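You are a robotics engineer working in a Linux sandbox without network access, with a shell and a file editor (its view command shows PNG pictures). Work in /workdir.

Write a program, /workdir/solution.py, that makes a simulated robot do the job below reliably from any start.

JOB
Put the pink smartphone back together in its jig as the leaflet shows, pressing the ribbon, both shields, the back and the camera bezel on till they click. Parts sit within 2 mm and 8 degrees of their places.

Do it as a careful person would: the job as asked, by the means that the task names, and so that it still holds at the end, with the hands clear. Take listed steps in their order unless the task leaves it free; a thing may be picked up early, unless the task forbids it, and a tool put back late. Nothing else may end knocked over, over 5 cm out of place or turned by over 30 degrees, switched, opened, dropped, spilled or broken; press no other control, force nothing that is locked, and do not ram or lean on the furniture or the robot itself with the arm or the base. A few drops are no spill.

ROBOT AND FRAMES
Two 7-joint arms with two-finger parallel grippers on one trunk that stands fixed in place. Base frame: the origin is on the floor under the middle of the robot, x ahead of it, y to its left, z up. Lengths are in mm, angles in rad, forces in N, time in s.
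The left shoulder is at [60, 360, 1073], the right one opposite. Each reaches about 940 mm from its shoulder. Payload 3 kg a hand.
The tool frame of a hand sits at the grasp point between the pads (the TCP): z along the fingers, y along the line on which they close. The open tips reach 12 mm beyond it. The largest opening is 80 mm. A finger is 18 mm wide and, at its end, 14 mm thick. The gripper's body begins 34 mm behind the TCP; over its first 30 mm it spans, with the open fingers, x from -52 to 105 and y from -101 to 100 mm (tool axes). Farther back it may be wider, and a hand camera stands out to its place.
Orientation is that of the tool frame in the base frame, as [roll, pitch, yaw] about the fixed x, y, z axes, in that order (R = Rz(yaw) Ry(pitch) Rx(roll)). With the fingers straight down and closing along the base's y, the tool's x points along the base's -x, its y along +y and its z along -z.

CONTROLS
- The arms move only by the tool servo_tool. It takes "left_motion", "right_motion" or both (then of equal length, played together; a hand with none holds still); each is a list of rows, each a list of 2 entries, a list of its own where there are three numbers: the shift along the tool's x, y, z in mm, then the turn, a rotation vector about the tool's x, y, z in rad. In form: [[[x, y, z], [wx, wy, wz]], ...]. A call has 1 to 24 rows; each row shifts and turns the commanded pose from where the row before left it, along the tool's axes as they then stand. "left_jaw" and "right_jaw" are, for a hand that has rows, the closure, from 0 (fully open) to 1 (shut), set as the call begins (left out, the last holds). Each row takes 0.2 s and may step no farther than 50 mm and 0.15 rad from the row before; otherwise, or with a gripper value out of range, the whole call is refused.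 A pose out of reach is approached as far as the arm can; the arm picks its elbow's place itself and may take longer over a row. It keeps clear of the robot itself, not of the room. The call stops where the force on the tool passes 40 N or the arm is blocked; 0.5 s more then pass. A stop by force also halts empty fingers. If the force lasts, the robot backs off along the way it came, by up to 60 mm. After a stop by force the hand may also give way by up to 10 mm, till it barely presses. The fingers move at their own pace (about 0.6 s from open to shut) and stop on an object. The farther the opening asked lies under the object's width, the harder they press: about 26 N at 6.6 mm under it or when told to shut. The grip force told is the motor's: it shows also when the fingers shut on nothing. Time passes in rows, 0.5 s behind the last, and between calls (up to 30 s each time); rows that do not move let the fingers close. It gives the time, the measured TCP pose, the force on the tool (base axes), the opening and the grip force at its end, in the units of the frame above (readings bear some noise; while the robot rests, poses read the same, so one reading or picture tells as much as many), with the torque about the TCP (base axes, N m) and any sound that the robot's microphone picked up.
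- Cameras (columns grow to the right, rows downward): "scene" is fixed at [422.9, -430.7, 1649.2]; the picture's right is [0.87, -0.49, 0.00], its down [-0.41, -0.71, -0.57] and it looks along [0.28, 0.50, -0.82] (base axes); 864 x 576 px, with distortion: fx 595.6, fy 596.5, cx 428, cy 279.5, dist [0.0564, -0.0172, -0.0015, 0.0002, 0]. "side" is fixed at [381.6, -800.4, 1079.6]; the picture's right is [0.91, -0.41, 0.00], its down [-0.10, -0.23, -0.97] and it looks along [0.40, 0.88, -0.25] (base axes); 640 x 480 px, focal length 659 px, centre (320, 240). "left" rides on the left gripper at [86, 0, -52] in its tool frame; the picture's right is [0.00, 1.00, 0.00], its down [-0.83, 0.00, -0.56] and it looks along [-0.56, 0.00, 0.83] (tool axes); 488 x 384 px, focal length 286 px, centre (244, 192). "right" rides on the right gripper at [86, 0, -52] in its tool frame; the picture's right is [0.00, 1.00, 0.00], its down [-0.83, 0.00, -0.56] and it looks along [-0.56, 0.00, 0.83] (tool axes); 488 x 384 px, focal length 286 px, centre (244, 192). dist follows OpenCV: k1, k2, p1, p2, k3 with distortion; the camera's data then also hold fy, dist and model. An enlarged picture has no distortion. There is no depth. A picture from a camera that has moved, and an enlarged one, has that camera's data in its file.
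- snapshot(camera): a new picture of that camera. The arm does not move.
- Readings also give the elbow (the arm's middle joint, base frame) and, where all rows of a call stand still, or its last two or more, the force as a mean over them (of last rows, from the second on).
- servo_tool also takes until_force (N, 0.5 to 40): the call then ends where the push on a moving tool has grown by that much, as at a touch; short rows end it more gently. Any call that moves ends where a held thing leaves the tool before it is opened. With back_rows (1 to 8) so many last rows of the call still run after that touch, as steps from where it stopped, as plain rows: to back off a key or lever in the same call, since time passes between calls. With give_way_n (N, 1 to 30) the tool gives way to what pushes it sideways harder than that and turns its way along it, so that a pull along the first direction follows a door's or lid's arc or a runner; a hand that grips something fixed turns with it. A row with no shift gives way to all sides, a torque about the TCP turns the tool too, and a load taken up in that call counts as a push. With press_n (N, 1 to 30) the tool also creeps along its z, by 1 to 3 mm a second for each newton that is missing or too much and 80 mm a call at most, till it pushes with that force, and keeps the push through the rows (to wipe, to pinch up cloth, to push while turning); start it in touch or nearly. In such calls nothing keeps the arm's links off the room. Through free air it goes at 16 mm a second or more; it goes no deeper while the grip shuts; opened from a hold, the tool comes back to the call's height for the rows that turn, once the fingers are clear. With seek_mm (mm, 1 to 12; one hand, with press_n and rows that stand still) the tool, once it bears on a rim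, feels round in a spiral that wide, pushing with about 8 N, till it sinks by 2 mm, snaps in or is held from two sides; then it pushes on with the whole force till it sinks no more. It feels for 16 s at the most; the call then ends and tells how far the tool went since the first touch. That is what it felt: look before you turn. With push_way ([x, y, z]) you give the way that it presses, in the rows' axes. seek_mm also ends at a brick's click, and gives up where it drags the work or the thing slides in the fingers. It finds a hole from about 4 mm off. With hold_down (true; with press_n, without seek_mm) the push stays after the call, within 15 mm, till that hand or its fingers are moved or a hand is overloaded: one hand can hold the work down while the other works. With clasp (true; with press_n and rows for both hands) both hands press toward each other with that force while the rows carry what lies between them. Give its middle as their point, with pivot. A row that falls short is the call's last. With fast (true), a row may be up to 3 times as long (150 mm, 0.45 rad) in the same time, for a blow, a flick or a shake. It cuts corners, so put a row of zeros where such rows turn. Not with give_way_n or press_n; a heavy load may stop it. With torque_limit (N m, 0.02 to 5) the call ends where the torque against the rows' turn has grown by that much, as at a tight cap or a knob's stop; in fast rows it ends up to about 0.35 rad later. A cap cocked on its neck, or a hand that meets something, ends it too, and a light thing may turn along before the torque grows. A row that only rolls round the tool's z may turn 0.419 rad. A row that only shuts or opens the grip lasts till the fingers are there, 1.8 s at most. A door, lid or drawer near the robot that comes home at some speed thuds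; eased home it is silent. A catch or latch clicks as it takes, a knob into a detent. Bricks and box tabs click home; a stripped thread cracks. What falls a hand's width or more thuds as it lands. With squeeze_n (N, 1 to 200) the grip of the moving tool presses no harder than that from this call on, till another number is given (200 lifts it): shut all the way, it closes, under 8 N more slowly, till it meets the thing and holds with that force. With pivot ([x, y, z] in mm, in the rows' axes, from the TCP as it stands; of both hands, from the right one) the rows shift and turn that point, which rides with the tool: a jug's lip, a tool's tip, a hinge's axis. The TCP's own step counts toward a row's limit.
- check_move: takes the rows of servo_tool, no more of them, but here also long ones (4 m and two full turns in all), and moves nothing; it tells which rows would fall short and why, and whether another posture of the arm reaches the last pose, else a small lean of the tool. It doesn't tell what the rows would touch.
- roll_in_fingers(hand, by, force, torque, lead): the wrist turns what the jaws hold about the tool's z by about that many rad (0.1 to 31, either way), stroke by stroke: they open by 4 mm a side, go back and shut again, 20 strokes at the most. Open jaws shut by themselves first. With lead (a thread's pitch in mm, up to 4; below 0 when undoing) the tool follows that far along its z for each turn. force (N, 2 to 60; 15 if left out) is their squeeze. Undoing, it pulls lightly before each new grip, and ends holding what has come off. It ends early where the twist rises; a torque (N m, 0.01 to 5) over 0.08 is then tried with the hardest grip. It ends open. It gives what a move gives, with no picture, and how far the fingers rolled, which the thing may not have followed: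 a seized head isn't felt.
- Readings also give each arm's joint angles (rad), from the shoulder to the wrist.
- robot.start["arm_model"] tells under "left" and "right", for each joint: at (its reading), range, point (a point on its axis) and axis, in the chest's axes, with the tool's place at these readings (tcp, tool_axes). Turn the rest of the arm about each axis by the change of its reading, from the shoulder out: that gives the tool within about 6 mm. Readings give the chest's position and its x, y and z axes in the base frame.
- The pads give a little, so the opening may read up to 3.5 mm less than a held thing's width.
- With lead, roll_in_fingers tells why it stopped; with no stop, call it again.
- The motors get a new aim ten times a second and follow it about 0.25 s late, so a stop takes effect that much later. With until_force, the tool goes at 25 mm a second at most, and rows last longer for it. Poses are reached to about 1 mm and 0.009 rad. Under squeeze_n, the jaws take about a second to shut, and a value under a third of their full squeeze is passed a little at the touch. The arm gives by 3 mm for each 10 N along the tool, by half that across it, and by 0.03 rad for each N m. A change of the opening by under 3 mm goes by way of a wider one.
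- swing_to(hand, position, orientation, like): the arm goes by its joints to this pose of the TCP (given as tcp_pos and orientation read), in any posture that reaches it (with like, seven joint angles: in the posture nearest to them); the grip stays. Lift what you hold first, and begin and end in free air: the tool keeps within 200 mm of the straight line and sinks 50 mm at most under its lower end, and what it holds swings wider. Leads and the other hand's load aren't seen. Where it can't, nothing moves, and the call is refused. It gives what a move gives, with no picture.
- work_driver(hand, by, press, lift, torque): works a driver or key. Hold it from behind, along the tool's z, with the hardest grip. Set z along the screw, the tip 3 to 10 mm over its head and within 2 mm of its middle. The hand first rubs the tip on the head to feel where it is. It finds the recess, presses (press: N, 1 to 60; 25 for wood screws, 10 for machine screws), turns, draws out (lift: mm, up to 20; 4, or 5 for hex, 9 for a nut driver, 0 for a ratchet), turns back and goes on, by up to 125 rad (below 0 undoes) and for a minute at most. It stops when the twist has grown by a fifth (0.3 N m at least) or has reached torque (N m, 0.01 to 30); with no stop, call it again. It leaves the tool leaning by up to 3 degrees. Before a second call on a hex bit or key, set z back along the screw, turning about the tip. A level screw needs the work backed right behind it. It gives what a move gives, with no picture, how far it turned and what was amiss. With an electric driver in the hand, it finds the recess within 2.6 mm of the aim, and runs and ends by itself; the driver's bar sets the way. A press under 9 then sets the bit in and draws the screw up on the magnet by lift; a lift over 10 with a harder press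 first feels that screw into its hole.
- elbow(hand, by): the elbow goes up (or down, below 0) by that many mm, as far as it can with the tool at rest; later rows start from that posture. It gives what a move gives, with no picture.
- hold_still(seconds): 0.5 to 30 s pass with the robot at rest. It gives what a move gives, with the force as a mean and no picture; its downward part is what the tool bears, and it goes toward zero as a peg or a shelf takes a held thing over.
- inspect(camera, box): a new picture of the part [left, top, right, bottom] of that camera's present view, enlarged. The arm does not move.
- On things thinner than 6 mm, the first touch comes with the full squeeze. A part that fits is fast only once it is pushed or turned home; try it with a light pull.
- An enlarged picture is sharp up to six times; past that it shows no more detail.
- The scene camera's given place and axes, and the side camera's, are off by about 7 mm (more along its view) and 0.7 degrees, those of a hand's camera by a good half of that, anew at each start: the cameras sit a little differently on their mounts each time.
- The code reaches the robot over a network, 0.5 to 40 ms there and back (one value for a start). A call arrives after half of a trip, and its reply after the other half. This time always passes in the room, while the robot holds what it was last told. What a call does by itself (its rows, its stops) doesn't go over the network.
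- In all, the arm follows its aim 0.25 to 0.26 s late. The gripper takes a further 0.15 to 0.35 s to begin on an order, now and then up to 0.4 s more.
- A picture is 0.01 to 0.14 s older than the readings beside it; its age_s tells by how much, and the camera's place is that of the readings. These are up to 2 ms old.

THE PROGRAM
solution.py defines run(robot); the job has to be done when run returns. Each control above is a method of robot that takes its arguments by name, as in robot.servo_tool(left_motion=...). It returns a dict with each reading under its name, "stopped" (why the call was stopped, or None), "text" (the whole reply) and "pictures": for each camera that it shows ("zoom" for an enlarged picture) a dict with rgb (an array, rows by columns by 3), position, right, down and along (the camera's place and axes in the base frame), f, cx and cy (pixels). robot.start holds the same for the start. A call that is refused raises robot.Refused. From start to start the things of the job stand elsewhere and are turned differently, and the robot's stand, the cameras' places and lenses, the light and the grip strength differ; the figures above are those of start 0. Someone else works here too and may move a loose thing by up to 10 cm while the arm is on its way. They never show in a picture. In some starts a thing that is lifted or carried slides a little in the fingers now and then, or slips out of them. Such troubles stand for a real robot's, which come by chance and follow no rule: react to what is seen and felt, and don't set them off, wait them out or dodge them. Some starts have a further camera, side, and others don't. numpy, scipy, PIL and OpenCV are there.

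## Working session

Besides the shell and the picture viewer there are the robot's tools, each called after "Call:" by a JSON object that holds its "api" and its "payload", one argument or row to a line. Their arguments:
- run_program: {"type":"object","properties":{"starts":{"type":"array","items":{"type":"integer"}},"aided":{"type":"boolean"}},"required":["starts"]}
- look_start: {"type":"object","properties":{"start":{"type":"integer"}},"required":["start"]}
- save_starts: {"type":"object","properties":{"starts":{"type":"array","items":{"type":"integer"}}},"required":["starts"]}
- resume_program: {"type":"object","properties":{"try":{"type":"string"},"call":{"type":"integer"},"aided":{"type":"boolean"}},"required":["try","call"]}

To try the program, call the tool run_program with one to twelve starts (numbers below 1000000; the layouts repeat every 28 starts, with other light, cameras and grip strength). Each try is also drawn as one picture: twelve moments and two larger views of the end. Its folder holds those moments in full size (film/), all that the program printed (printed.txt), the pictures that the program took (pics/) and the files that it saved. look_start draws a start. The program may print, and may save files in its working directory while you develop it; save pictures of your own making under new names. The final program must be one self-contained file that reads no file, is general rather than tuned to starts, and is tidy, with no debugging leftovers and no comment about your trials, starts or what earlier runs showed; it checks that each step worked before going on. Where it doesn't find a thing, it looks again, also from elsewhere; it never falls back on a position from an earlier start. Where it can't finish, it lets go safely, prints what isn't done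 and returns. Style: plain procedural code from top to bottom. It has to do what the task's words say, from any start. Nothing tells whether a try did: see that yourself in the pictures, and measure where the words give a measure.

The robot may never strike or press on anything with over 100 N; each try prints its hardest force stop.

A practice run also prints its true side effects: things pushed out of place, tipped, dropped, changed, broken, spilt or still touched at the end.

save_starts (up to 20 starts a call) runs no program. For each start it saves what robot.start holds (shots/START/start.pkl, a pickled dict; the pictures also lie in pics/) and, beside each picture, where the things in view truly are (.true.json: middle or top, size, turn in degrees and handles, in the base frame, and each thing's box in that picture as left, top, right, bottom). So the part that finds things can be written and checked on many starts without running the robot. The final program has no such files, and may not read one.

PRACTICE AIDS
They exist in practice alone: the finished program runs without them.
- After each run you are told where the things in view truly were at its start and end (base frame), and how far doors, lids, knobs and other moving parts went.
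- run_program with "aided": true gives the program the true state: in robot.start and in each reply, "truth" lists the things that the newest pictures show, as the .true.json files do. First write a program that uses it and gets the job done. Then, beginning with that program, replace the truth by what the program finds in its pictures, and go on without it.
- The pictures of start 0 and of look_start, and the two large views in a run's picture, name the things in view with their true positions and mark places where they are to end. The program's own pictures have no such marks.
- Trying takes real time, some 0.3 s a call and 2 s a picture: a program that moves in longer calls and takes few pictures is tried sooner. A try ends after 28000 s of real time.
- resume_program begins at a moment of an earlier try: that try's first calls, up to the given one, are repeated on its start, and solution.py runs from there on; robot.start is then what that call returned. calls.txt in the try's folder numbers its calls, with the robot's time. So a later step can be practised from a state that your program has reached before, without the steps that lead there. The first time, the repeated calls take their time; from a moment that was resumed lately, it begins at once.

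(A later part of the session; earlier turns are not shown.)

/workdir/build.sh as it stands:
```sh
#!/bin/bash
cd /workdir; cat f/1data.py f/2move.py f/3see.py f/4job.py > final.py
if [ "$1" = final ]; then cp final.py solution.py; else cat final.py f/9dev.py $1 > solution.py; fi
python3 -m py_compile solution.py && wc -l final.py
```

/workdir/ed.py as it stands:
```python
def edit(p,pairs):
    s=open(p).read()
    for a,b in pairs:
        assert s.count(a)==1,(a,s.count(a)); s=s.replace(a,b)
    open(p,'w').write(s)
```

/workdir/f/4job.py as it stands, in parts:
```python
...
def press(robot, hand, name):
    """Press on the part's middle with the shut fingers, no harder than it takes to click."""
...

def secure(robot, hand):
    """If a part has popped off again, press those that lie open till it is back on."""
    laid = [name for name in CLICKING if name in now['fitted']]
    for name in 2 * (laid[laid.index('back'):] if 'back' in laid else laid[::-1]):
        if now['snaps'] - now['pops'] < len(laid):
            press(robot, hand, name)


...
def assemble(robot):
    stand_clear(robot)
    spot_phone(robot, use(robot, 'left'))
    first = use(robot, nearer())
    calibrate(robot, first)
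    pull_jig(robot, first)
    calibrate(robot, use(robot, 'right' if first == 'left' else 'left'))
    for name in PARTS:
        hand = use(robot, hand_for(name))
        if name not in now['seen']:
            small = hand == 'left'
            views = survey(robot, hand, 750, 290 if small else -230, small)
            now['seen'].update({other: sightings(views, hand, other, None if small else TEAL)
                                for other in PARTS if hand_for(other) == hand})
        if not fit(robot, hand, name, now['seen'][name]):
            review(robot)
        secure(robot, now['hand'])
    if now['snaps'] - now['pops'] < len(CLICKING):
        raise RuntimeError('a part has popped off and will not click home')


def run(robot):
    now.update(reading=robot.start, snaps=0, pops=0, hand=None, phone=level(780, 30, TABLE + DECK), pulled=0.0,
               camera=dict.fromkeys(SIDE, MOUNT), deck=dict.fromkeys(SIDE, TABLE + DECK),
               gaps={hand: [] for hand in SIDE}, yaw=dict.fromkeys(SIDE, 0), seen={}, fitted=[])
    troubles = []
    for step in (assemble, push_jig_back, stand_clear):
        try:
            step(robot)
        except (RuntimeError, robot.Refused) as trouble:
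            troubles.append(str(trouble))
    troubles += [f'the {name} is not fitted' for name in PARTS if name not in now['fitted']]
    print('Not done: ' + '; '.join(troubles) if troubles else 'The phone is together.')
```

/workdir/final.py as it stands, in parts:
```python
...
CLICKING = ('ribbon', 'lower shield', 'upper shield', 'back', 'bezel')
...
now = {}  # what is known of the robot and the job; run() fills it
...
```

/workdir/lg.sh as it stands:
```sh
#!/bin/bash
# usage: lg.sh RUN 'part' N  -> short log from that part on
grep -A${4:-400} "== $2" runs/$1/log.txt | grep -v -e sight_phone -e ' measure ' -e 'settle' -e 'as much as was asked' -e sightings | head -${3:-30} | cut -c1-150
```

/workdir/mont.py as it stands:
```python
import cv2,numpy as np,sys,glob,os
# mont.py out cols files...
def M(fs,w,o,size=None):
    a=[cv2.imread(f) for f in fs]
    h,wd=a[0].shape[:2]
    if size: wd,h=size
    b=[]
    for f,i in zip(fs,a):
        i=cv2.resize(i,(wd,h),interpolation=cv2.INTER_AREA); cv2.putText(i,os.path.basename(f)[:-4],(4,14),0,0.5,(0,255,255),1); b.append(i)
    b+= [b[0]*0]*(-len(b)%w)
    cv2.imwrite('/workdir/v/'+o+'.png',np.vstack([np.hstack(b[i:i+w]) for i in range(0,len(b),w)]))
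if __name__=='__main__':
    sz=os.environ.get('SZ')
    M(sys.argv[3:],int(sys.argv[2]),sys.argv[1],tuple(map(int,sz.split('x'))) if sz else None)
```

Call:
{"api": "run_program", "payload": {
  "starts": [105,117,118,119,120,121,122,123]
}}

```text
start 105: the program ran to its end; ended at 916 s after 652 calls; force stops 0; side effects: none; picture: runs/069_start105/film.png
truly, at the start (base frame, mm): blue logic board middle [796.0, 315.0, 754.0], turned -100.0 degrees; green socket board middle [784.0, 252.0, 754.0], turned -100.0 degrees; loudspeaker module middle [774.0, 199.0, 755.0], turned -100.0 degrees; large silver camera middle [736.0, 332.0, 756.0], turned -100.0 degrees; gold wide camera middle [725.0, 275.0, 756.0], turned -100.0 degrees; small black camera middle [715.0, 218.0, 755.0], turned -100.0 degrees; red earpiece middle [681.0, 343.0, 755.0], turned -100.0 degrees; coin motor middle [670.0, 285.0, 755.0], turned -100.0 degrees; silver flat battery middle [741.0, -202.0, 755.0], turned -86.0 degrees; orange ribbon strip middle [733.0, -279.0, 753.0], turned -86.0 degrees; steel upper shield middle [647.0, -209.0, 755.0], turned -86.0 degrees; black lower shield middle [610.0, -276.0, 755.0], turned -86.0 degrees; pink back shell middle [705.0, -365.0, 756.0], turned -86.0 degrees; camera bezel middle [660.0, 228.0, 754.0], turned -100.0 degrees; teal sorting board middle [689.0, -284.0, 748.0], turned -86.0 degrees; white sorting board middle [725.0, 275.0, 746.0], turned -100.0 degrees
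truly, at the end (base frame, mm): blue logic board middle [802.0, 23.0, 758.0], turned -89.0 degrees; green socket board middle [709.0, 32.0, 758.0], turned -89.0 degrees; loudspeaker module middle [710.0, 10.0, 759.0], turned -89.0 degrees; large silver camera middle [821.0, 52.0, 760.0], turned -89.0 degrees; gold wide camera middle [806.0, 52.0, 760.0], turned -89.0 degrees; small black camera middle [825.0, 12.0, 759.0], turned -90.0 degrees; red earpiece middle [825.0, 30.0, 759.0], turned -90.0 degrees; coin motor middle [709.0, 53.0, 759.0], turned -90.0 degrees; silver flat battery middle [753.0, 31.0, 759.0], turned -89.0 degrees; orange ribbon strip middle [752.0, 31.0, 761.0], turned -88.0 degrees; steel upper shield middle [809.0, 23.0, 761.0], turned -89.0 degrees; black lower shield middle [709.0, 30.0, 761.0], turned -88.0 degrees; pink back shell middle [765.0, 31.0, 761.0], turned -89.0 degrees; camera bezel middle [814.0, 52.0, 765.0], turned -95.0 degrees; teal sorting board middle [689.0, -284.0, 748.0], turned -86.0 degrees; white sorting board middle [725.0, 275.0, 746.0], turned -100.0 degrees
The phone is together.
calls 652 pics 155 back:pop back:nudge back:nudge back:snap, snap bezel:nudge

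start 117: the program ran to its end; ended at 733 s after 501 calls; force stops 0; side effects: none; picture: runs/069_start117/film.png
truly, at the start (base frame, mm): blue logic board middle [777.0, 418.0, 754.0], turned -91.0 degrees; green socket board middle [776.0, 354.0, 754.0], turned -91.0 degrees; loudspeaker module middle [775.0, 300.0, 755.0], turned -91.0 degrees; large silver camera middle [715.0, 425.0, 756.0], turned -91.0 degrees; gold wide camera middle [714.0, 367.0, 756.0], turned -91.0 degrees; red earpiece middle [659.0, 426.0, 755.0], turned -91.0 degrees; coin motor middle [658.0, 368.0, 755.0], turned -91.0 degrees; silver flat battery middle [817.0, -98.0, 755.0], turned -98.0 degrees; orange ribbon strip middle [793.0, -171.0, 753.0], turned -98.0 degrees; steel upper shield middle [724.0, -84.0, 755.0], turned -98.0 degrees; black lower shield middle [674.0, -142.0, 755.0], turned -98.0 degrees; pink back shell middle [747.0, -249.0, 756.0], turned -98.0 degrees; camera bezel middle [657.0, 310.0, 754.0], turned -91.0 degrees; white sorting board middle [714.0, 367.0, 746.0], turned -91.0 degrees
truly, at the end (base frame, mm): blue logic board middle [851.0, 71.0, 758.0], turned -91.0 degrees; green socket board middle [758.0, 81.0, 758.0], turned -90.0 degrees; loudspeaker module middle [758.0, 59.0, 759.0], turned -91.0 degrees; large silver camera middle [871.0, 99.0, 760.0], turned -91.0 degrees; gold wide camera middle [856.0, 99.0, 760.0], turned -90.0 degrees; red earpiece middle [874.0, 77.0, 759.0], turned -91.0 degrees; coin motor middle [758.0, 102.0, 759.0], turned -91.0 degrees; silver flat battery middle [802.0, 79.0, 759.0], turned -91.0 degrees; orange ribbon strip middle [801.0, 79.0, 761.0], turned -92.0 degrees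; steel upper shield middle [857.0, 70.0, 761.0], turned -90.0 degrees; black lower shield middle [758.0, 79.0, 761.0], turned -91.0 degrees; pink back shell middle [814.0, 79.0, 761.0], turned -90.0 degrees; camera bezel middle [864.0, 100.0, 764.0], turned -92.0 degrees; white sorting board middle [714.0, 367.0, 746.0], turned -91.0 degrees; teal sorting board middle [749.0, -167.0, 748.0], turned -98.0 degrees
The phone is together.
calls 501 pics 143

start 118: the program ran to its end; ended at 845 s after 603 calls; force stops 0; side effects: none; picture: runs/069_start118/film.png
truly, at the start (base frame, mm): blue logic board middle [837.0, 245.0, 754.0], turned -82.0 degrees; green socket board middle [845.0, 182.0, 754.0], turned -82.0 degrees; loudspeaker module middle [853.0, 128.0, 755.0], turned -82.0 degrees; large silver camera middle [775.0, 243.0, 756.0], turned -82.0 degrees; gold wide camera middle [782.0, 185.0, 756.0], turned -82.0 degrees; small black camera middle [790.0, 128.0, 755.0], turned -82.0 degrees; red earpiece middle [719.0, 235.0, 755.0], turned -82.0 degrees; coin motor middle [727.0, 178.0, 755.0], turned -82.0 degrees; silver flat battery middle [817.0, -253.0, 755.0], turned -90.0 degrees; orange ribbon strip middle [803.0, -329.0, 753.0], turned -90.0 degrees; steel upper shield middle [723.0, -253.0, 755.0], turned -90.0 degrees; black lower shield middle [681.0, -317.0, 755.0], turned -90.0 degrees; pink back shell middle [769.0, -413.0, 756.0], turned -90.0 degrees; camera bezel middle [735.0, 120.0, 754.0], turned -82.0 degrees; teal sorting board middle [759.0, -331.0, 748.0], turned -90.0 degrees; white sorting board middle [782.0, 185.0, 746.0], turned -82.0 degrees
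truly, at the end (base frame, mm): blue logic board middle [853.0, -31.0, 758.0], turned -89.0 degrees; green socket board middle [760.0, -23.0, 758.0], turned -89.0 degrees; loudspeaker module middle [760.0, -45.0, 759.0], turned -89.0 degrees; large silver camera middle [872.0, -2.0, 760.0], turned -89.0 degrees; gold wide camera middle [857.0, -2.0, 760.0], turned -89.0 degrees; red earpiece middle [876.0, -24.0, 759.0], turned -89.0 degrees; silver flat battery middle [803.0, -24.0, 759.0], turned -89.0 degrees; orange ribbon strip middle [803.0, -24.0, 761.0], turned -89.0 degrees; steel upper shield middle [859.0, -31.0, 761.0], turned -88.0 degrees; black lower shield middle [760.0, -25.0, 761.0], turned -90.0 degrees; pink back shell middle [815.0, -24.0, 761.0], turned -89.0 degrees; camera bezel middle [865.0, -2.0, 764.0], turned -88.0 degrees; teal sorting board middle [759.0, -331.0, 748.0], turned -90.0 degrees; white sorting board middle [782.0, 185.0, 746.0], turned -82.0 degrees
The phone is together.
calls 603 pics 142 unwind batter:nudge back:pop unwind

start 119: the program ran to its end; ended at 869 s after 606 calls; force stops 0; side effects: none; picture: runs/069_start119/film.png
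truly, at the start (base frame, mm): blue logic board middle [761.0, 476.0, 754.0], turned -76.0 degrees; green socket board middle [777.0, 414.0, 754.0], turned -76.0 degrees; loudspeaker module middle [791.0, 361.0, 755.0], turned -76.0 degrees; large silver camera middle [700.0, 466.0, 756.0], turned -76.0 degrees; gold wide camera middle [714.0, 410.0, 756.0], turned -76.0 degrees; small black camera middle [729.0, 354.0, 755.0], turned -76.0 degrees; red earpiece middle [646.0, 452.0, 755.0], turned -76.0 degrees; coin motor middle [660.0, 396.0, 755.0], turned -76.0 degrees; silver flat battery middle [828.0, -169.0, 755.0], turned -120.0 degrees; orange ribbon strip middle [778.0, -228.0, 753.0], turned -120.0 degrees; steel upper shield middle [746.0, -123.0, 755.0], turned -120.0 degrees; black lower shield middle [678.0, -157.0, 755.0], turned -120.0 degrees; pink back shell middle [706.0, -284.0, 756.0], turned -120.0 degrees; camera bezel middle [674.0, 340.0, 754.0], turned -76.0 degrees; white sorting board middle [714.0, 410.0, 746.0], turned -76.0 degrees; teal sorting board middle [739.0, -208.0, 748.0], turned -120.0 degrees
truly, at the end (base frame, mm): blue logic board middle [804.0, 74.0, 758.0], turned -90.0 degrees; green socket board middle [711.0, 85.0, 758.0], turned -90.0 degrees; loudspeaker module middle [711.0, 62.0, 759.0], turned -90.0 degrees; large silver camera middle [823.0, 103.0, 760.0], turned -90.0 degrees; gold wide camera middle [808.0, 103.0, 760.0], turned -90.0 degrees; small black camera middle [826.0, 62.0, 759.0], turned -90.0 degrees; red earpiece middle [827.0, 81.0, 759.0], turned -90.0 degrees; coin motor middle [711.0, 105.0, 759.0], turned -95.0 degrees; silver flat battery middle [754.0, 83.0, 759.0], turned -90.0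 degrees; orange ribbon strip middle [754.0, 82.0, 761.0], turned -90.0 degrees; steel upper shield middle [810.0, 74.0, 761.0], turned -90.0 degrees; black lower shield middle [711.0, 83.0, 761.0], turned -89.0 degrees; pink back shell middle [767.0, 82.0, 761.0], turned -90.0 degrees; camera bezel middle [817.0, 103.0, 764.0], turned -90.0 degrees; white sorting board middle [714.0, 410.0, 746.0], turned -76.0 degrees; teal sorting board middle [739.0, -208.0, 748.0], turned -120.0 degrees
The phone is together.
calls 606 pics 162 loudsp:nudge loudsp:nudge ribbon:find review

start 120: the program ran to its end; ended at 784 s after 546 calls; force stops 0; side effects: none; picture: runs/069_start120/film.png
truly, at the start (base frame, mm): blue logic board middle [830.0, 302.0, 754.0], turned -76.0 degrees; green socket board middle [845.0, 240.0, 754.0], turned -76.0 degrees; loudspeaker module middle [858.0, 188.0, 755.0], turned -76.0 degrees; large silver camera middle [768.0, 293.0, 756.0], turned -76.0 degrees; gold wide camera middle [782.0, 237.0, 756.0], turned -76.0 degrees; small black camera middle [796.0, 181.0, 755.0], turned -76.0 degrees; red earpiece middle [714.0, 280.0, 755.0], turned -76.0 degrees; coin motor middle [728.0, 224.0, 755.0], turned -76.0 degrees; silver flat battery middle [854.0, -236.0, 755.0], turned -82.0 degrees; orange ribbon strip middle [850.0, -313.0, 753.0], turned -82.0 degrees; steel upper shield middle [761.0, -249.0, 755.0], turned -82.0 degrees; black lower shield middle [728.0, -318.0, 755.0], turned -82.0 degrees; pink back shell middle [828.0, -401.0, 756.0], turned -82.0 degrees; camera bezel middle [742.0, 167.0, 754.0], turned -76.0 degrees; pink phone chassis middle [765.0, -20.0, 757.0], turned -90.0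 degrees; aluminium phone jig middle [765.0, -20.0, 749.0], turned -90.0 degrees
truly, at the end (base frame, mm): blue logic board middle [802.0, -28.0, 758.0], turned -91.0 degrees; green socket board middle [709.0, -18.0, 758.0], turned -91.0 degrees; loudspeaker module middle [709.0, -40.0, 759.0], turned -91.0 degrees; large silver camera middle [822.0, 0.0, 760.0], turned -91.0 degrees; gold wide camera middle [807.0, 0.0, 760.0], turned -91.0 degrees; red earpiece middle [825.0, -22.0, 759.0], turned -91.0 degrees; silver flat battery middle [753.0, -20.0, 759.0], turned -91.0 degrees; orange ribbon strip middle [752.0, -20.0, 761.0], turned -90.0 degrees; steel upper shield middle [808.0, -29.0, 761.0], turned -89.0 degrees; black lower shield middle [709.0, -20.0, 761.0], turned -91.0 degrees; pink back shell middle [765.0, -20.0, 761.0], turned -90.0 degrees; camera bezel middle [815.0, 0.0, 764.0], turned -92.0 degrees; white sorting board middle [782.0, 237.0, 746.0], turned -76.0 degrees; teal sorting board middle [807.0, -321.0, 748.0], turned -82.0 degrees
The phone is together.
calls 546 pics 137 unwind

start 121: the program ran to its end; ended at 889 s after 647 calls; force stops 0; side effects: none; picture: runs/069_start121/film.png
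truly, at the start (base frame, mm): blue logic board middle [853.0, 457.0, 754.0], turned -78.0 degrees; green socket board middle [867.0, 394.0, 754.0], turned -78.0 degrees; loudspeaker module middle [879.0, 341.0, 755.0], turned -78.0 degrees; large silver camera middle [791.0, 449.0, 756.0], turned -78.0 degrees; gold wide camera middle [804.0, 392.0, 756.0], turned -78.0 degrees; red earpiece middle [737.0, 437.0, 755.0], turned -78.0 degrees; coin motor middle [749.0, 380.0, 755.0], turned -78.0 degrees; silver flat battery middle [796.0, -147.0, 755.0], turned -77.0 degrees; orange ribbon strip middle [800.0, -224.0, 753.0], turned -77.0 degrees; steel upper shield middle [704.0, -168.0, 755.0], turned -77.0 degrees; black lower shield middle [678.0, -240.0, 755.0], turned -77.0 degrees; pink back shell middle [786.0, -313.0, 756.0], turned -77.0 degrees; camera bezel middle [762.0, 324.0, 754.0], turned -78.0 degrees; teal sorting board middle [757.0, -236.0, 748.0], turned -77.0 degrees; white sorting board middle [804.0, 392.0, 746.0], turned -78.0 degrees; pink phone chassis middle [765.0, 80.0, 757.0], turned -90.0 degrees
truly, at the end (base frame, mm): blue logic board middle [801.0, 72.0, 758.0], turned -90.0 degrees; green socket board middle [709.0, 83.0, 758.0], turned -90.0 degrees; loudspeaker module middle [709.0, 61.0, 759.0], turned -90.0 degrees; large silver camera middle [821.0, 101.0, 760.0], turned -90.0 degrees; gold wide camera middle [806.0, 101.0, 760.0], turned -90.0 degrees; red earpiece middle [824.0, 79.0, 759.0], turned -90.0 degrees; coin motor middle [709.0, 103.0, 759.0], turned -104.0 degrees; silver flat battery middle [752.0, 81.0, 759.0], turned -90.0 degrees; orange ribbon strip middle [752.0, 80.0, 761.0], turned -90.0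 degrees; steel upper shield middle [808.0, 72.0, 761.0], turned -92.0 degrees; black lower shield middle [708.0, 81.0, 761.0], turned -92.0 degrees; pink back shell middle [764.0, 80.0, 761.0], turned -91.0 degrees; camera bezel middle [814.0, 101.0, 764.0], turned -91.0 degrees; teal sorting board middle [757.0, -236.0, 748.0], turned -77.0 degrees; white sorting board middle [804.0, 392.0, 746.0], turned -78.0 degrees
The phone is together.
calls 647 pics 150

start 122: the program ran to its end; ended at 769 s after 529 calls; force stops 0; side effects: none; picture: runs/069_start122/film.png
truly, at the start (base frame, mm): blue logic board middle [847.0, 361.0, 754.0], turned -95.0 degrees; green socket board middle [842.0, 298.0, 754.0], turned -95.0 degrees; loudspeaker module middle [837.0, 244.0, 755.0], turned -95.0 degrees; large silver camera middle [785.0, 372.0, 756.0], turned -95.0 degrees; gold wide camera middle [781.0, 314.0, 756.0], turned -95.0 degrees; small black camera middle [776.0, 257.0, 755.0], turned -95.0 degrees; red earpiece middle [730.0, 377.0, 755.0], turned -95.0 degrees; coin motor middle [725.0, 319.0, 755.0], turned -95.0 degrees; silver flat battery middle [766.0, -251.0, 755.0], turned -88.0 degrees; orange ribbon strip middle [754.0, -328.0, 753.0], turned -88.0 degrees; steel upper shield middle [672.0, -254.0, 755.0], turned -88.0 degrees; black lower shield middle [632.0, -319.0, 755.0], turned -88.0 degrees; pink back shell middle [722.0, -413.0, 756.0], turned -88.0 degrees; camera bezel middle [720.0, 261.0, 754.0], turned -95.0 degrees; pink phone chassis middle [765.0, -20.0, 757.0], turned -90.0 degrees; aluminium phone jig middle [765.0, -20.0, 749.0], turned -90.0 degrees
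truly, at the end (base frame, mm): blue logic board middle [803.0, -30.0, 758.0], turned -90.0 degrees; green socket board middle [710.0, -21.0, 758.0], turned -90.0 degrees; loudspeaker module middle [710.0, -43.0, 759.0], turned -90.0 degrees; large silver camera middle [822.0, -2.0, 760.0], turned -90.0 degrees; gold wide camera middle [807.0, -2.0, 760.0], turned -90.0 degrees; red earpiece middle [826.0, -23.0, 759.0], turned -90.0 degrees; coin motor middle [710.0, 0.0, 759.0], turned -94.0 degrees; silver flat battery middle [753.0, -23.0, 759.0], turned -90.0 degrees; orange ribbon strip middle [753.0, -23.0, 761.0], turned -90.0 degrees; steel upper shield middle [809.0, -30.0, 761.0], turned -89.0 degrees; black lower shield middle [710.0, -23.0, 761.0], turned -90.0 degrees; pink back shell middle [766.0, -23.0, 761.0], turned -90.0 degrees; camera bezel middle [816.0, -2.0, 764.0], turned -93.0 degrees; teal sorting board middle [710.0, -331.0, 748.0], turned -88.0 degrees; white sorting board middle [781.0, 314.0, 746.0], turned -95.0 degrees
The phone is together.
calls 529 pics 139 unwind

start 123: the program ran to its end; ended at 861 s after 624 calls; force stops 0; side effects: none; picture: runs/069_start123/film.png
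truly, at the start (base frame, mm): blue logic board middle [789.0, 426.0, 754.0], turned -62.0 degrees; green socket board middle [819.0, 369.0, 754.0], turned -62.0 degrees; loudspeaker module middle [844.0, 322.0, 755.0], turned -62.0 degrees; large silver camera middle [731.0, 402.0, 756.0], turned -62.0 degrees; gold wide camera middle [759.0, 351.0, 756.0], turned -62.0 degrees; small black camera middle [786.0, 300.0, 755.0], turned -62.0 degrees; red earpiece middle [682.0, 376.0, 755.0], turned -62.0 degrees; coin motor middle [709.0, 325.0, 755.0], turned -62.0 degrees; silver flat battery middle [754.0, -155.0, 755.0], turned -89.0 degrees; orange ribbon strip middle [741.0, -232.0, 753.0], turned -89.0 degrees; steel upper shield middle [660.0, -157.0, 755.0], turned -89.0 degrees; black lower shield middle [618.0, -221.0, 755.0], turned -89.0 degrees; pink back shell middle [708.0, -316.0, 756.0], turned -89.0 degrees; camera bezel middle [736.0, 273.0, 754.0], turned -62.0 degrees; teal sorting board middle [697.0, -234.0, 748.0], turned -89.0 degrees; white sorting board middle [759.0, 351.0, 746.0], turned -62.0 degrees
truly, at the end (base frame, mm): blue logic board middle [805.0, 23.0, 758.0], turned -90.0 degrees; green socket board middle [712.0, 33.0, 758.0], turned -91.0 degrees; loudspeaker module middle [712.0, 11.0, 759.0], turned -90.0 degrees; large silver camera middle [824.0, 52.0, 760.0], turned -90.0 degrees; gold wide camera middle [809.0, 52.0, 760.0], turned -90.0 degrees; red earpiece middle [828.0, 30.0, 759.0], turned -90.0 degrees; coin motor middle [712.0, 54.0, 759.0], turned -88.0 degrees; silver flat battery middle [755.0, 32.0, 759.0], turned -90.0 degrees; orange ribbon strip middle [755.0, 31.0, 761.0], turned -91.0 degrees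; steel upper shield middle [811.0, 23.0, 761.0], turned -89.0 degrees; black lower shield middle [712.0, 31.0, 761.0], turned -91.0 degrees; pink back shell middle [768.0, 31.0, 761.0], turned -90.0 degrees; camera bezel middle [818.0, 52.0, 764.0], turned -90.0 degrees; teal sorting board middle [697.0, -234.0, 748.0], turned -89.0 degrees; white sorting board middle [759.0, 351.0, 746.0], turned -62.0 degrees
The phone is together.
calls 624 pics 143 upper :nudge bezel:snap, pop
```

```bash
cd /workdir && ./lg.sh 069_start105 back 60 | cut -c1-135; echo; ./lg.sh 069_start118 back 60 | grep -e '!' -e SPOIL -e inspect_p -e == -e press| cut -c1-135; echo; ./lg.sh 069_start123 bezel 60 | grep -e '!' -e SPOIL -e inspect_p -e == -e press| cut -c1-135; SZ=488x384 python3 mont.py a 3 $(ls runs/069_start105/*bezel*inspect*.jpg|tail -2) $(ls runs/069_start105/*.jpg|tail -1) $(ls runs/069_start121/*coinmo*.jpg|sed -n '1p;3p;$p')
```

```text
 670 c502  == back
 674 c504 ... recognise n128 (<705.0 -365.0 753.2 y4.2> 1.00) None
 677 c507 .. examine (<705.0 -364.8 752.9 y4.2 t0.7> 66 1.00)
 689 c516 . grasp [0.39 0.05 0.23 | -0.0 -0.4 -0.0] w 65.70 8.60 0.95
 695 c520 .. sight_held n132  at [-0.17 0.88 8.44 | -0.0 -0.1 -0.1] 0.92
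 698 c522 ... ! pop  <640.3 30.3 775.7 y1.2 t14.0> w 65.70 F (0.80 -0.40 -0.30) 
 708 c533 .. sight_held n133  at [0.29 0.31 2.06 | -0.0 -0.1 -0.1] 0.81
 709 c534 .. SPOIL 1.41 0.31 0.01
 712 c536 . deliver True
 717 c540 .. inspect_place [0.37 -0.18 0.71 | 0.8 0.1 0.3]
 736 c547 .. press None
 741 c551 .. inspect_place [0.71 -0.39 0.67 | 1.0 -0.0 0.2]
 754 c557 .. nudge None
 758 c561 .. inspect_place [0.29 0.17 0.67 | 0.8 0.1 0.1]
 777 c568 .. press None
 781 c572 .. inspect_place [-0.15 0.23 0.47 | 0.8 0.0 -0.4]
 796 c580 .. nudge None
 800 c584 .. inspect_place [-0.16 -0.28 0.42 | 0.7 0.1 -0.9]
 813 c588 ... ! snap, snap  <637.6 30.7 776.0 y1.3> w 0.00 F (-1.20 -1.40 5.30) 4
 815 c589 .. press None
 815 c589 . seat back True
 815 c589  fit True
 819 c591  == bezel
 824 c593 ... recognise n144 (<659.6 228.5 752.9 y169.5> 1.00) None
 826 c596 .. examine (<659.7 228.6 753.1 y-10.4> 17 1.00)
 833 c600 . grasp [-0.59 -0.01 0.35 | 0.0 0.3 0.1] w 16.40 8.90 0.88
 837 c604 .. sight_held n148  at [-0.27 0.65 5.75 | 0.1 -0.3 0.3] 1.00
 853 c620 .. sight_held n149  at [-0.23 -0.10 2.47 | 0.0 -0.1 -0.1] 1.00
 858 c626 .. sight_held n150  at [0.12 0.28 2.67 | 0.0 -0.1 -0.1] 1.00
 859 c627 .. SPOIL 1.40 -1.13 1.31
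 863 c629 . deliver True
 866 c633 .. inspect_place [-0.15 0.27 0.94 | -0.8 0.0 -7.3]
 878 c638 ... ! snap  <694.6 51.2 780.1 y-0.4 t14.3> w 0.20 F (-0.70 0.70 2.00) 2
 880 c639 .. nudge None
 880 c639 . seat bezel True
 880 c639  fit True
 883 c641 . find_phone left <638.1 30.0 759.1 y0.5> 128.53
 911 c649 . find_phone left <764.7 30.9 759.1 y0.8> 128.53
 911 c649  push_jig_back left <764.7 30.9 759.1 y0.8> 1.88

 679 c500  == back
 711 c526 .. SPOIL 0.13 -1.20 0.15
 719 c532 .. inspect_place [0.12 -0.46 0.72 | 0.6 0.1 -0.2]
 734 c537 ... ! snap  <692.4 -21.9 776.0 y1.2> w 0.10 F (-0.30 -0.40 6.70) 7
 735 c538 ... ! pop  <691.7 -22.8 796.4 y1.2> w 0.10 F (-0.30 0.90 -0.70) 
 735 c538 .. press None
 743 c542  press None
 747 c544  == bezel
 786 c579 .. SPOIL 0.35 1.59 1.39
 793 c585 .. inspect_place [-0.26 -0.00 1.25 | 0.3 0.0 1.4]
 804 c588 ... ! snap  <741.7 -1.5 777.7 y-0.2> w 0.00 F (-0.40 0.20 1.70) 
 805 c589 .. press None

 772 c576  == bezel
 799 c598 .. SPOIL 1.32 -0.28 0.55
 806 c604 .. inspect_place [-0.20 -0.02 1.15 | -0.4 -0.6 0.5]
 819 c608 .. press None
 825 c611 . ! snap  <639.7 31.5 776.2 y0.0> w 0.00 F (-0.30 -0.80 1.40) 
 827 c612  press None
```

View /workdir/v/a.png

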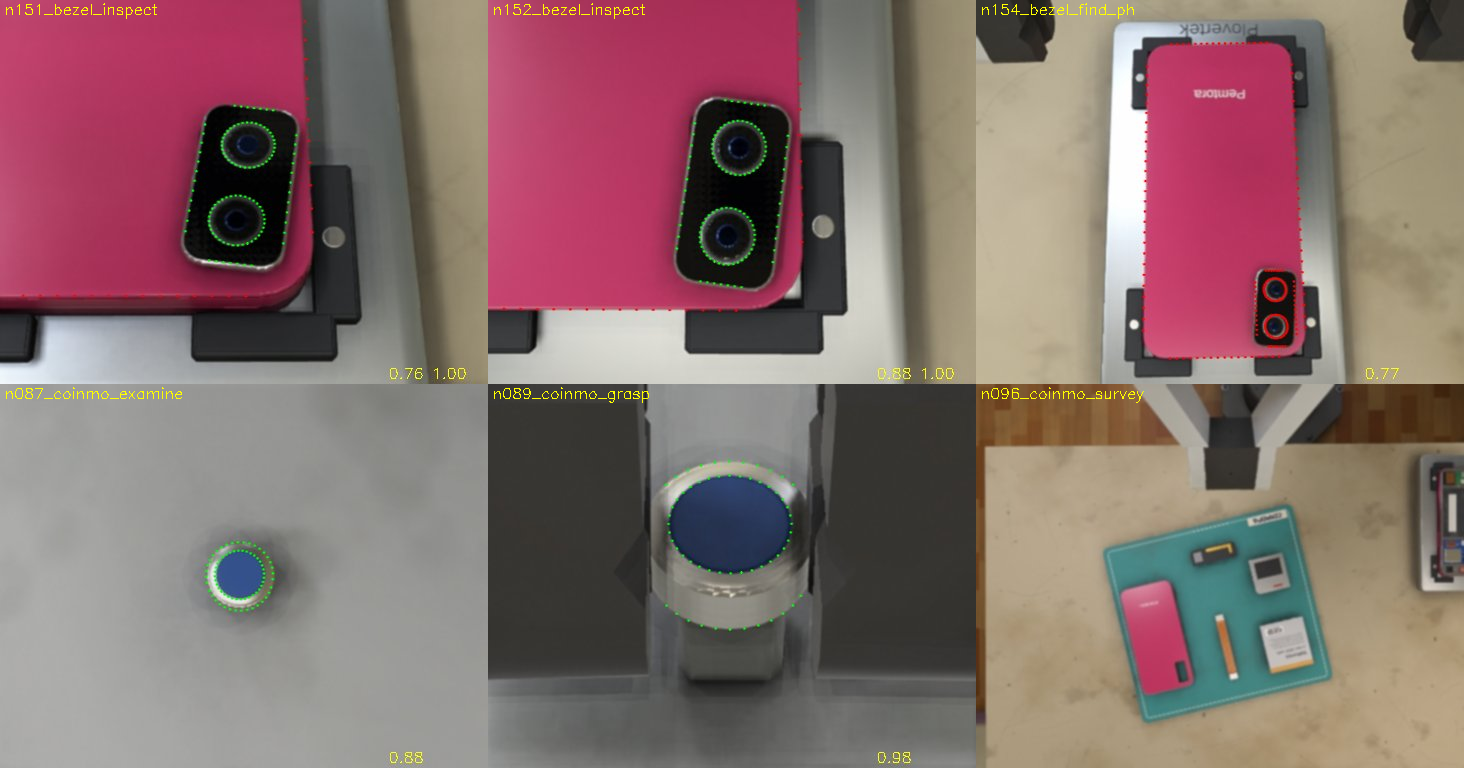

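```bash
cd /workdir && ./lg.sh 069_start119 loudsp 16 | cut -c1-135; echo; ./lg.sh 069_start119 ribbon 14 | cut -c1-135; python3 stats.py 069 | cut -c1-170
```

```text
 337 c238  == loudspeaker
 344 c240 ... recognise n070 (<790.7 361.1 753.1 y14.4> 1.00) None
 346 c243 .. examine (<790.6 361.1 753.1 y14.4> 14 0.89)
 358 c250 . grasp [0.52 -0.19 -0.36 | 0.0 -0.4 0.0] w 13.60 4.70 0.98
 363 c254 .. sight_held n074  at [1.53 -0.29 6.14 | -0.1 -0.0 -0.1] 0.58
 368 c259 .. sight_held n075  at [-0.07 0.19 2.44 | -0.1 -0.0 -0.1] 0.82
 372 c261 . deliver True
 376 c265 .. inspect_place [1.36 -0.06 1.19 | -0.2 -6.9 1.1]
 390 c270 .. nudge None
 394 c274 .. inspect_place [1.02 -0.35 1.20 | 0.2 -6.9 0.2]
 411 c281 .. nudge None
 414 c285 .. inspect_place [-0.15 0.19 0.22 | -0.4 0.5 0.1]
 414 c285 . seat loudspeaker True
 414 c285  fit True
 414 c285  == coin motor
 422 c287 ... recognise n082 (<659.9 395.9 752.6 y4.2> 0.93) None

 509 c352  == ribbon
 515 c354 ... recognise n099 (<777.7 -228.4 753.2 y150.0> 1.00) None
 518 c357 .. examine (<777.8 -228.4 753.5 y-30.0 t2.0> 10 1.00)
 528 c364 . grasp [-0.73 0.08 0.11 | 0.0 0.1 0.0] w 9.70 5.70 0.89
 533 c368 .. sight_held n103  at [1.10 -1.59 7.15 | -0.4 0.2 -0.2] 0.93
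 538 c374 .. sight_held n104  at [0.33 -0.06 2.61 | 0.2 -0.1 -0.1] 0.98
 540 c375 .. SPOIL 0.52 0.31 0.03
 543 c377 . deliver True
 547 c381 .. inspect_place [0.11 -0.29 1.21 | -1.6 0.5 -4.7]
 547 c381 . seat ribbon False
 552 c383 ... recognise n107 (<629.4 80.0 761.5 y174.7 t0.5> 0.89) None
 555 c386 .. examine (<629.6 80.1 762.7 y-5.3> 10 0.98)
 564 c391 . grasp [-0.85 0.01 0.13 | -0.0 0.3 -0.0] w 9.10 18.60 0.98
 568 c395 .. sight_held n111  at [-1.20 -1.43 6.65 | -0.3 0.2 -0.1] 0.98
logic board   n8 rel z 4.1(2.9..4.5) F>15:0 share 0.93/0.96  med [ 0.07  0.02  0.02 -0.1   0.1   0.2 ] mad [0.21 0.17 0.03 0.08 0.15 0.07] 
gold camera   n8 rel z 2.9(2.2..3.2) F>15:3 share 0.80/0.94  med [0.02 0.04 0.18 0.2  0.   0.  ] mad [0.28 0.22 0.03 0.23 0.23 0.52] 
silver camera n8 rel z 3.2(2.5..3.3) F>15:0 share 0.83/0.88  med [ 0.17  0.11  0.16  1.55 -0.25 -0.75] mad [0.07 0.16 0.05 0.75 0.38 0.97] 
earpiece      n8 rel z 3.0(2.6..3.6) F>15:1 share 0.92/0.98  med [ 0.1   0.18  0.15 -0.1   0.25  0.2 ] mad [0.18 0.17 0.03 0.45 0.45 0.45] 
black camera  n8 rel z 3.5(2.5..3.9) F>15:5 share 0.92/0.96  med [ 0.06 -0.11  0.06 -1.3  -1.2   0.  ] mad [0.2  0.18 0.05 0.6  0.98 0.  ] 
socket board  n8 rel z 3.8(3.1..4.3) F>15:0 share 0.94/0.95  med [ 0.11 -0.09  0.12 -0.2   0.35 -0.1 ] mad [0.1  0.14 0.02 0.23 0.15 0.23] 
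loudspeaker   n8 rel z 2.9(2.4..3.7) F>15:0 share 0.86/0.86  med [0.1  0.08 0.29 0.15 0.9  0.15] mad [0.12 0.12 0.04 0.45 0.3  0.23] 
      069_start119 F 4.7 at [-0.07  0.19  2.44 -0.1 ] -> [ 1.36 -0.06  1.19 -0.2  -6.9   1.1 ] 0.86
coin motor    n8 rel z 3.9(3.1..4.6) F>15:0 share 0.90/0.95  med [ 0.07 -0.09 -0.08 -0.45  0.2   0.  ] mad [0.18 0.22 0.04 0.6  0.3  0.  ] 
battery       n8 rel z 3.0(2.4..3.8) F>15:0 share 0.91/0.96  med [ 0.01  0.23  0.1  -0.3  -0.1   0.1 ] mad [0.16 0.06 0.17 0.15 0.08 0.15] 
      069_start118 F 9.1 at [0.28 0.08 2.84 0.3 ] -> [ 0.66  0.28  1.12 -0.3  -2.    0.5 ] 1.0
ribbon        n8 rel z 2.2(1.7..2.8) F>15:3 share 0.88/0.96  med [ 0.08 -0.21  1.19 -1.4   0.35  0.05] mad [0.07 0.23 0.15 1.2  0.23 0.68]        
      069_start105 F 19.4 at [-0.08 -0.28  1.96  0.1 ] -> [-0.09 -0.14  1.16 -3.8   0.4   1.7 ] 0.88
      069_start119 F 5.7 at [ 0.33 -0.06  2.61 -0.1 ] -> [ 0.11 -0.29  1.21 -1.6   0.5  -4.7 ] 0.97
lower shield  n8 rel z 2.2(1.7..2.6) F>15:0 share 0.86/0.91  med [ 0.29  0.05  1.54  0.5   0.05 -0.5 ] mad [0.17 0.3  0.23 0.07 0.52 0.6 ]    4   4 
      069_start120 F 9.2 at [ 0.26  0.21  2.28 -0.2 ] -> [ 0.56  0.53  2.44  0.6  -0.7  -0.5 ] 0.86
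upper shield  n8 rel z 3.3(2.5..4.1) F>15:0 share 0.98/1.00  med [0.1  0.04 1.48 0.1  0.1  0.75] mad [0.33 0.34 0.05 0.08 0.08 1.27]   4 4    2
      069_start105 F 10.1 at [0.03 0.23 2.86 0.  ] -> [-0.16 -0.15  1.49  0.2   0.2   2.5 ] 1.0
      069_start118 F 9.9 at [ 0.14 -0.31  3.19  0.1 ] -> [ 0.06  0.51  1.66  0.1  -0.    2.  ] 0.98
      069_start123 F 10.3 at [0.09 0.18 4.12 0.2 ] -> [-1.36 -1.36  1.91  0.2  -0.9   0.8 ] 1.0
back          n8 rel z 2.3(2.1..2.7) F>15:0 share 0.90/0.95  med [ 0.06 -0.07  0.55  0.6   0.1  -0.2 ] mad [0.37 0.32 0.21 0.15 0.08 0.3 ] 4 4 7  4 4 4  4
      069_start117 F 7.9 at [-0.07  0.13  2.7   0.1 ] -> [-0.73  0.1   0.44  0.6   0.2   0.3 ] 0.93
bezel         n8 rel z 2.5(1.8..2.8) F>15:0 share 0.91/0.99  med [-0.07 -0.01  1.13  0.8   0.   -0.25] mad [0.17 0.41 0.17 0.75 0.23 1.12] 2       p 
      069_start105 F 8.9 at [ 0.12  0.28  2.67 -0.1 ] -> [-0.15  0.27  0.94 -0.8   0.   -7.3 ] 1.0
      069_start122 F 8.3 at [-0.28 -0.13  2.08  0.  ] -> [ 0.02  0.26  1.11  1.1  -0.4  -2.5 ] 0.99
```

```bash
cd /workdir && cat > e4.py <<'E'
from ed import edit
edit('f/4job.py',[('''def secure(robot, hand):
    """If a part has popped off again, press those that lie open till it is back on."""
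    laid = [name for name in CLICKING if name in now['fitted']]
    for name in 2 * (laid[laid.index('back'):] if 'back' in laid else laid[::-1]):
        if now['snaps'] - now['pops'] < len(laid):
            press(robot, hand, name)
''','''def popped():
    """Whether fewer catches hold than clicking parts have been fitted."""
    return now['snaps'] - now['pops'] < len(set(CLICKING) & set(now['fitted']))


def secure(robot, hand):
    """If a part has popped off again, press those that lie open till it is back on."""
    laid = [name for name in CLICKING if name in now['fitted']]
    for name in 2 * (laid[laid.index('back'):] if 'back' in laid else laid[::-1]):
        if popped():
            press(robot, hand, name)
'''),
("""    if now['snaps'] - now['pops'] < len(CLICKING):
        raise RuntimeError('a part has popped off and will not click home')
""",""),
("""    print('Not done""","""    troubles += ['a part has popped off and will not click home'] * popped()
    print('Not done""")])
E
python3 e4.py; ./build.sh
```

```text
1070 final.py
```

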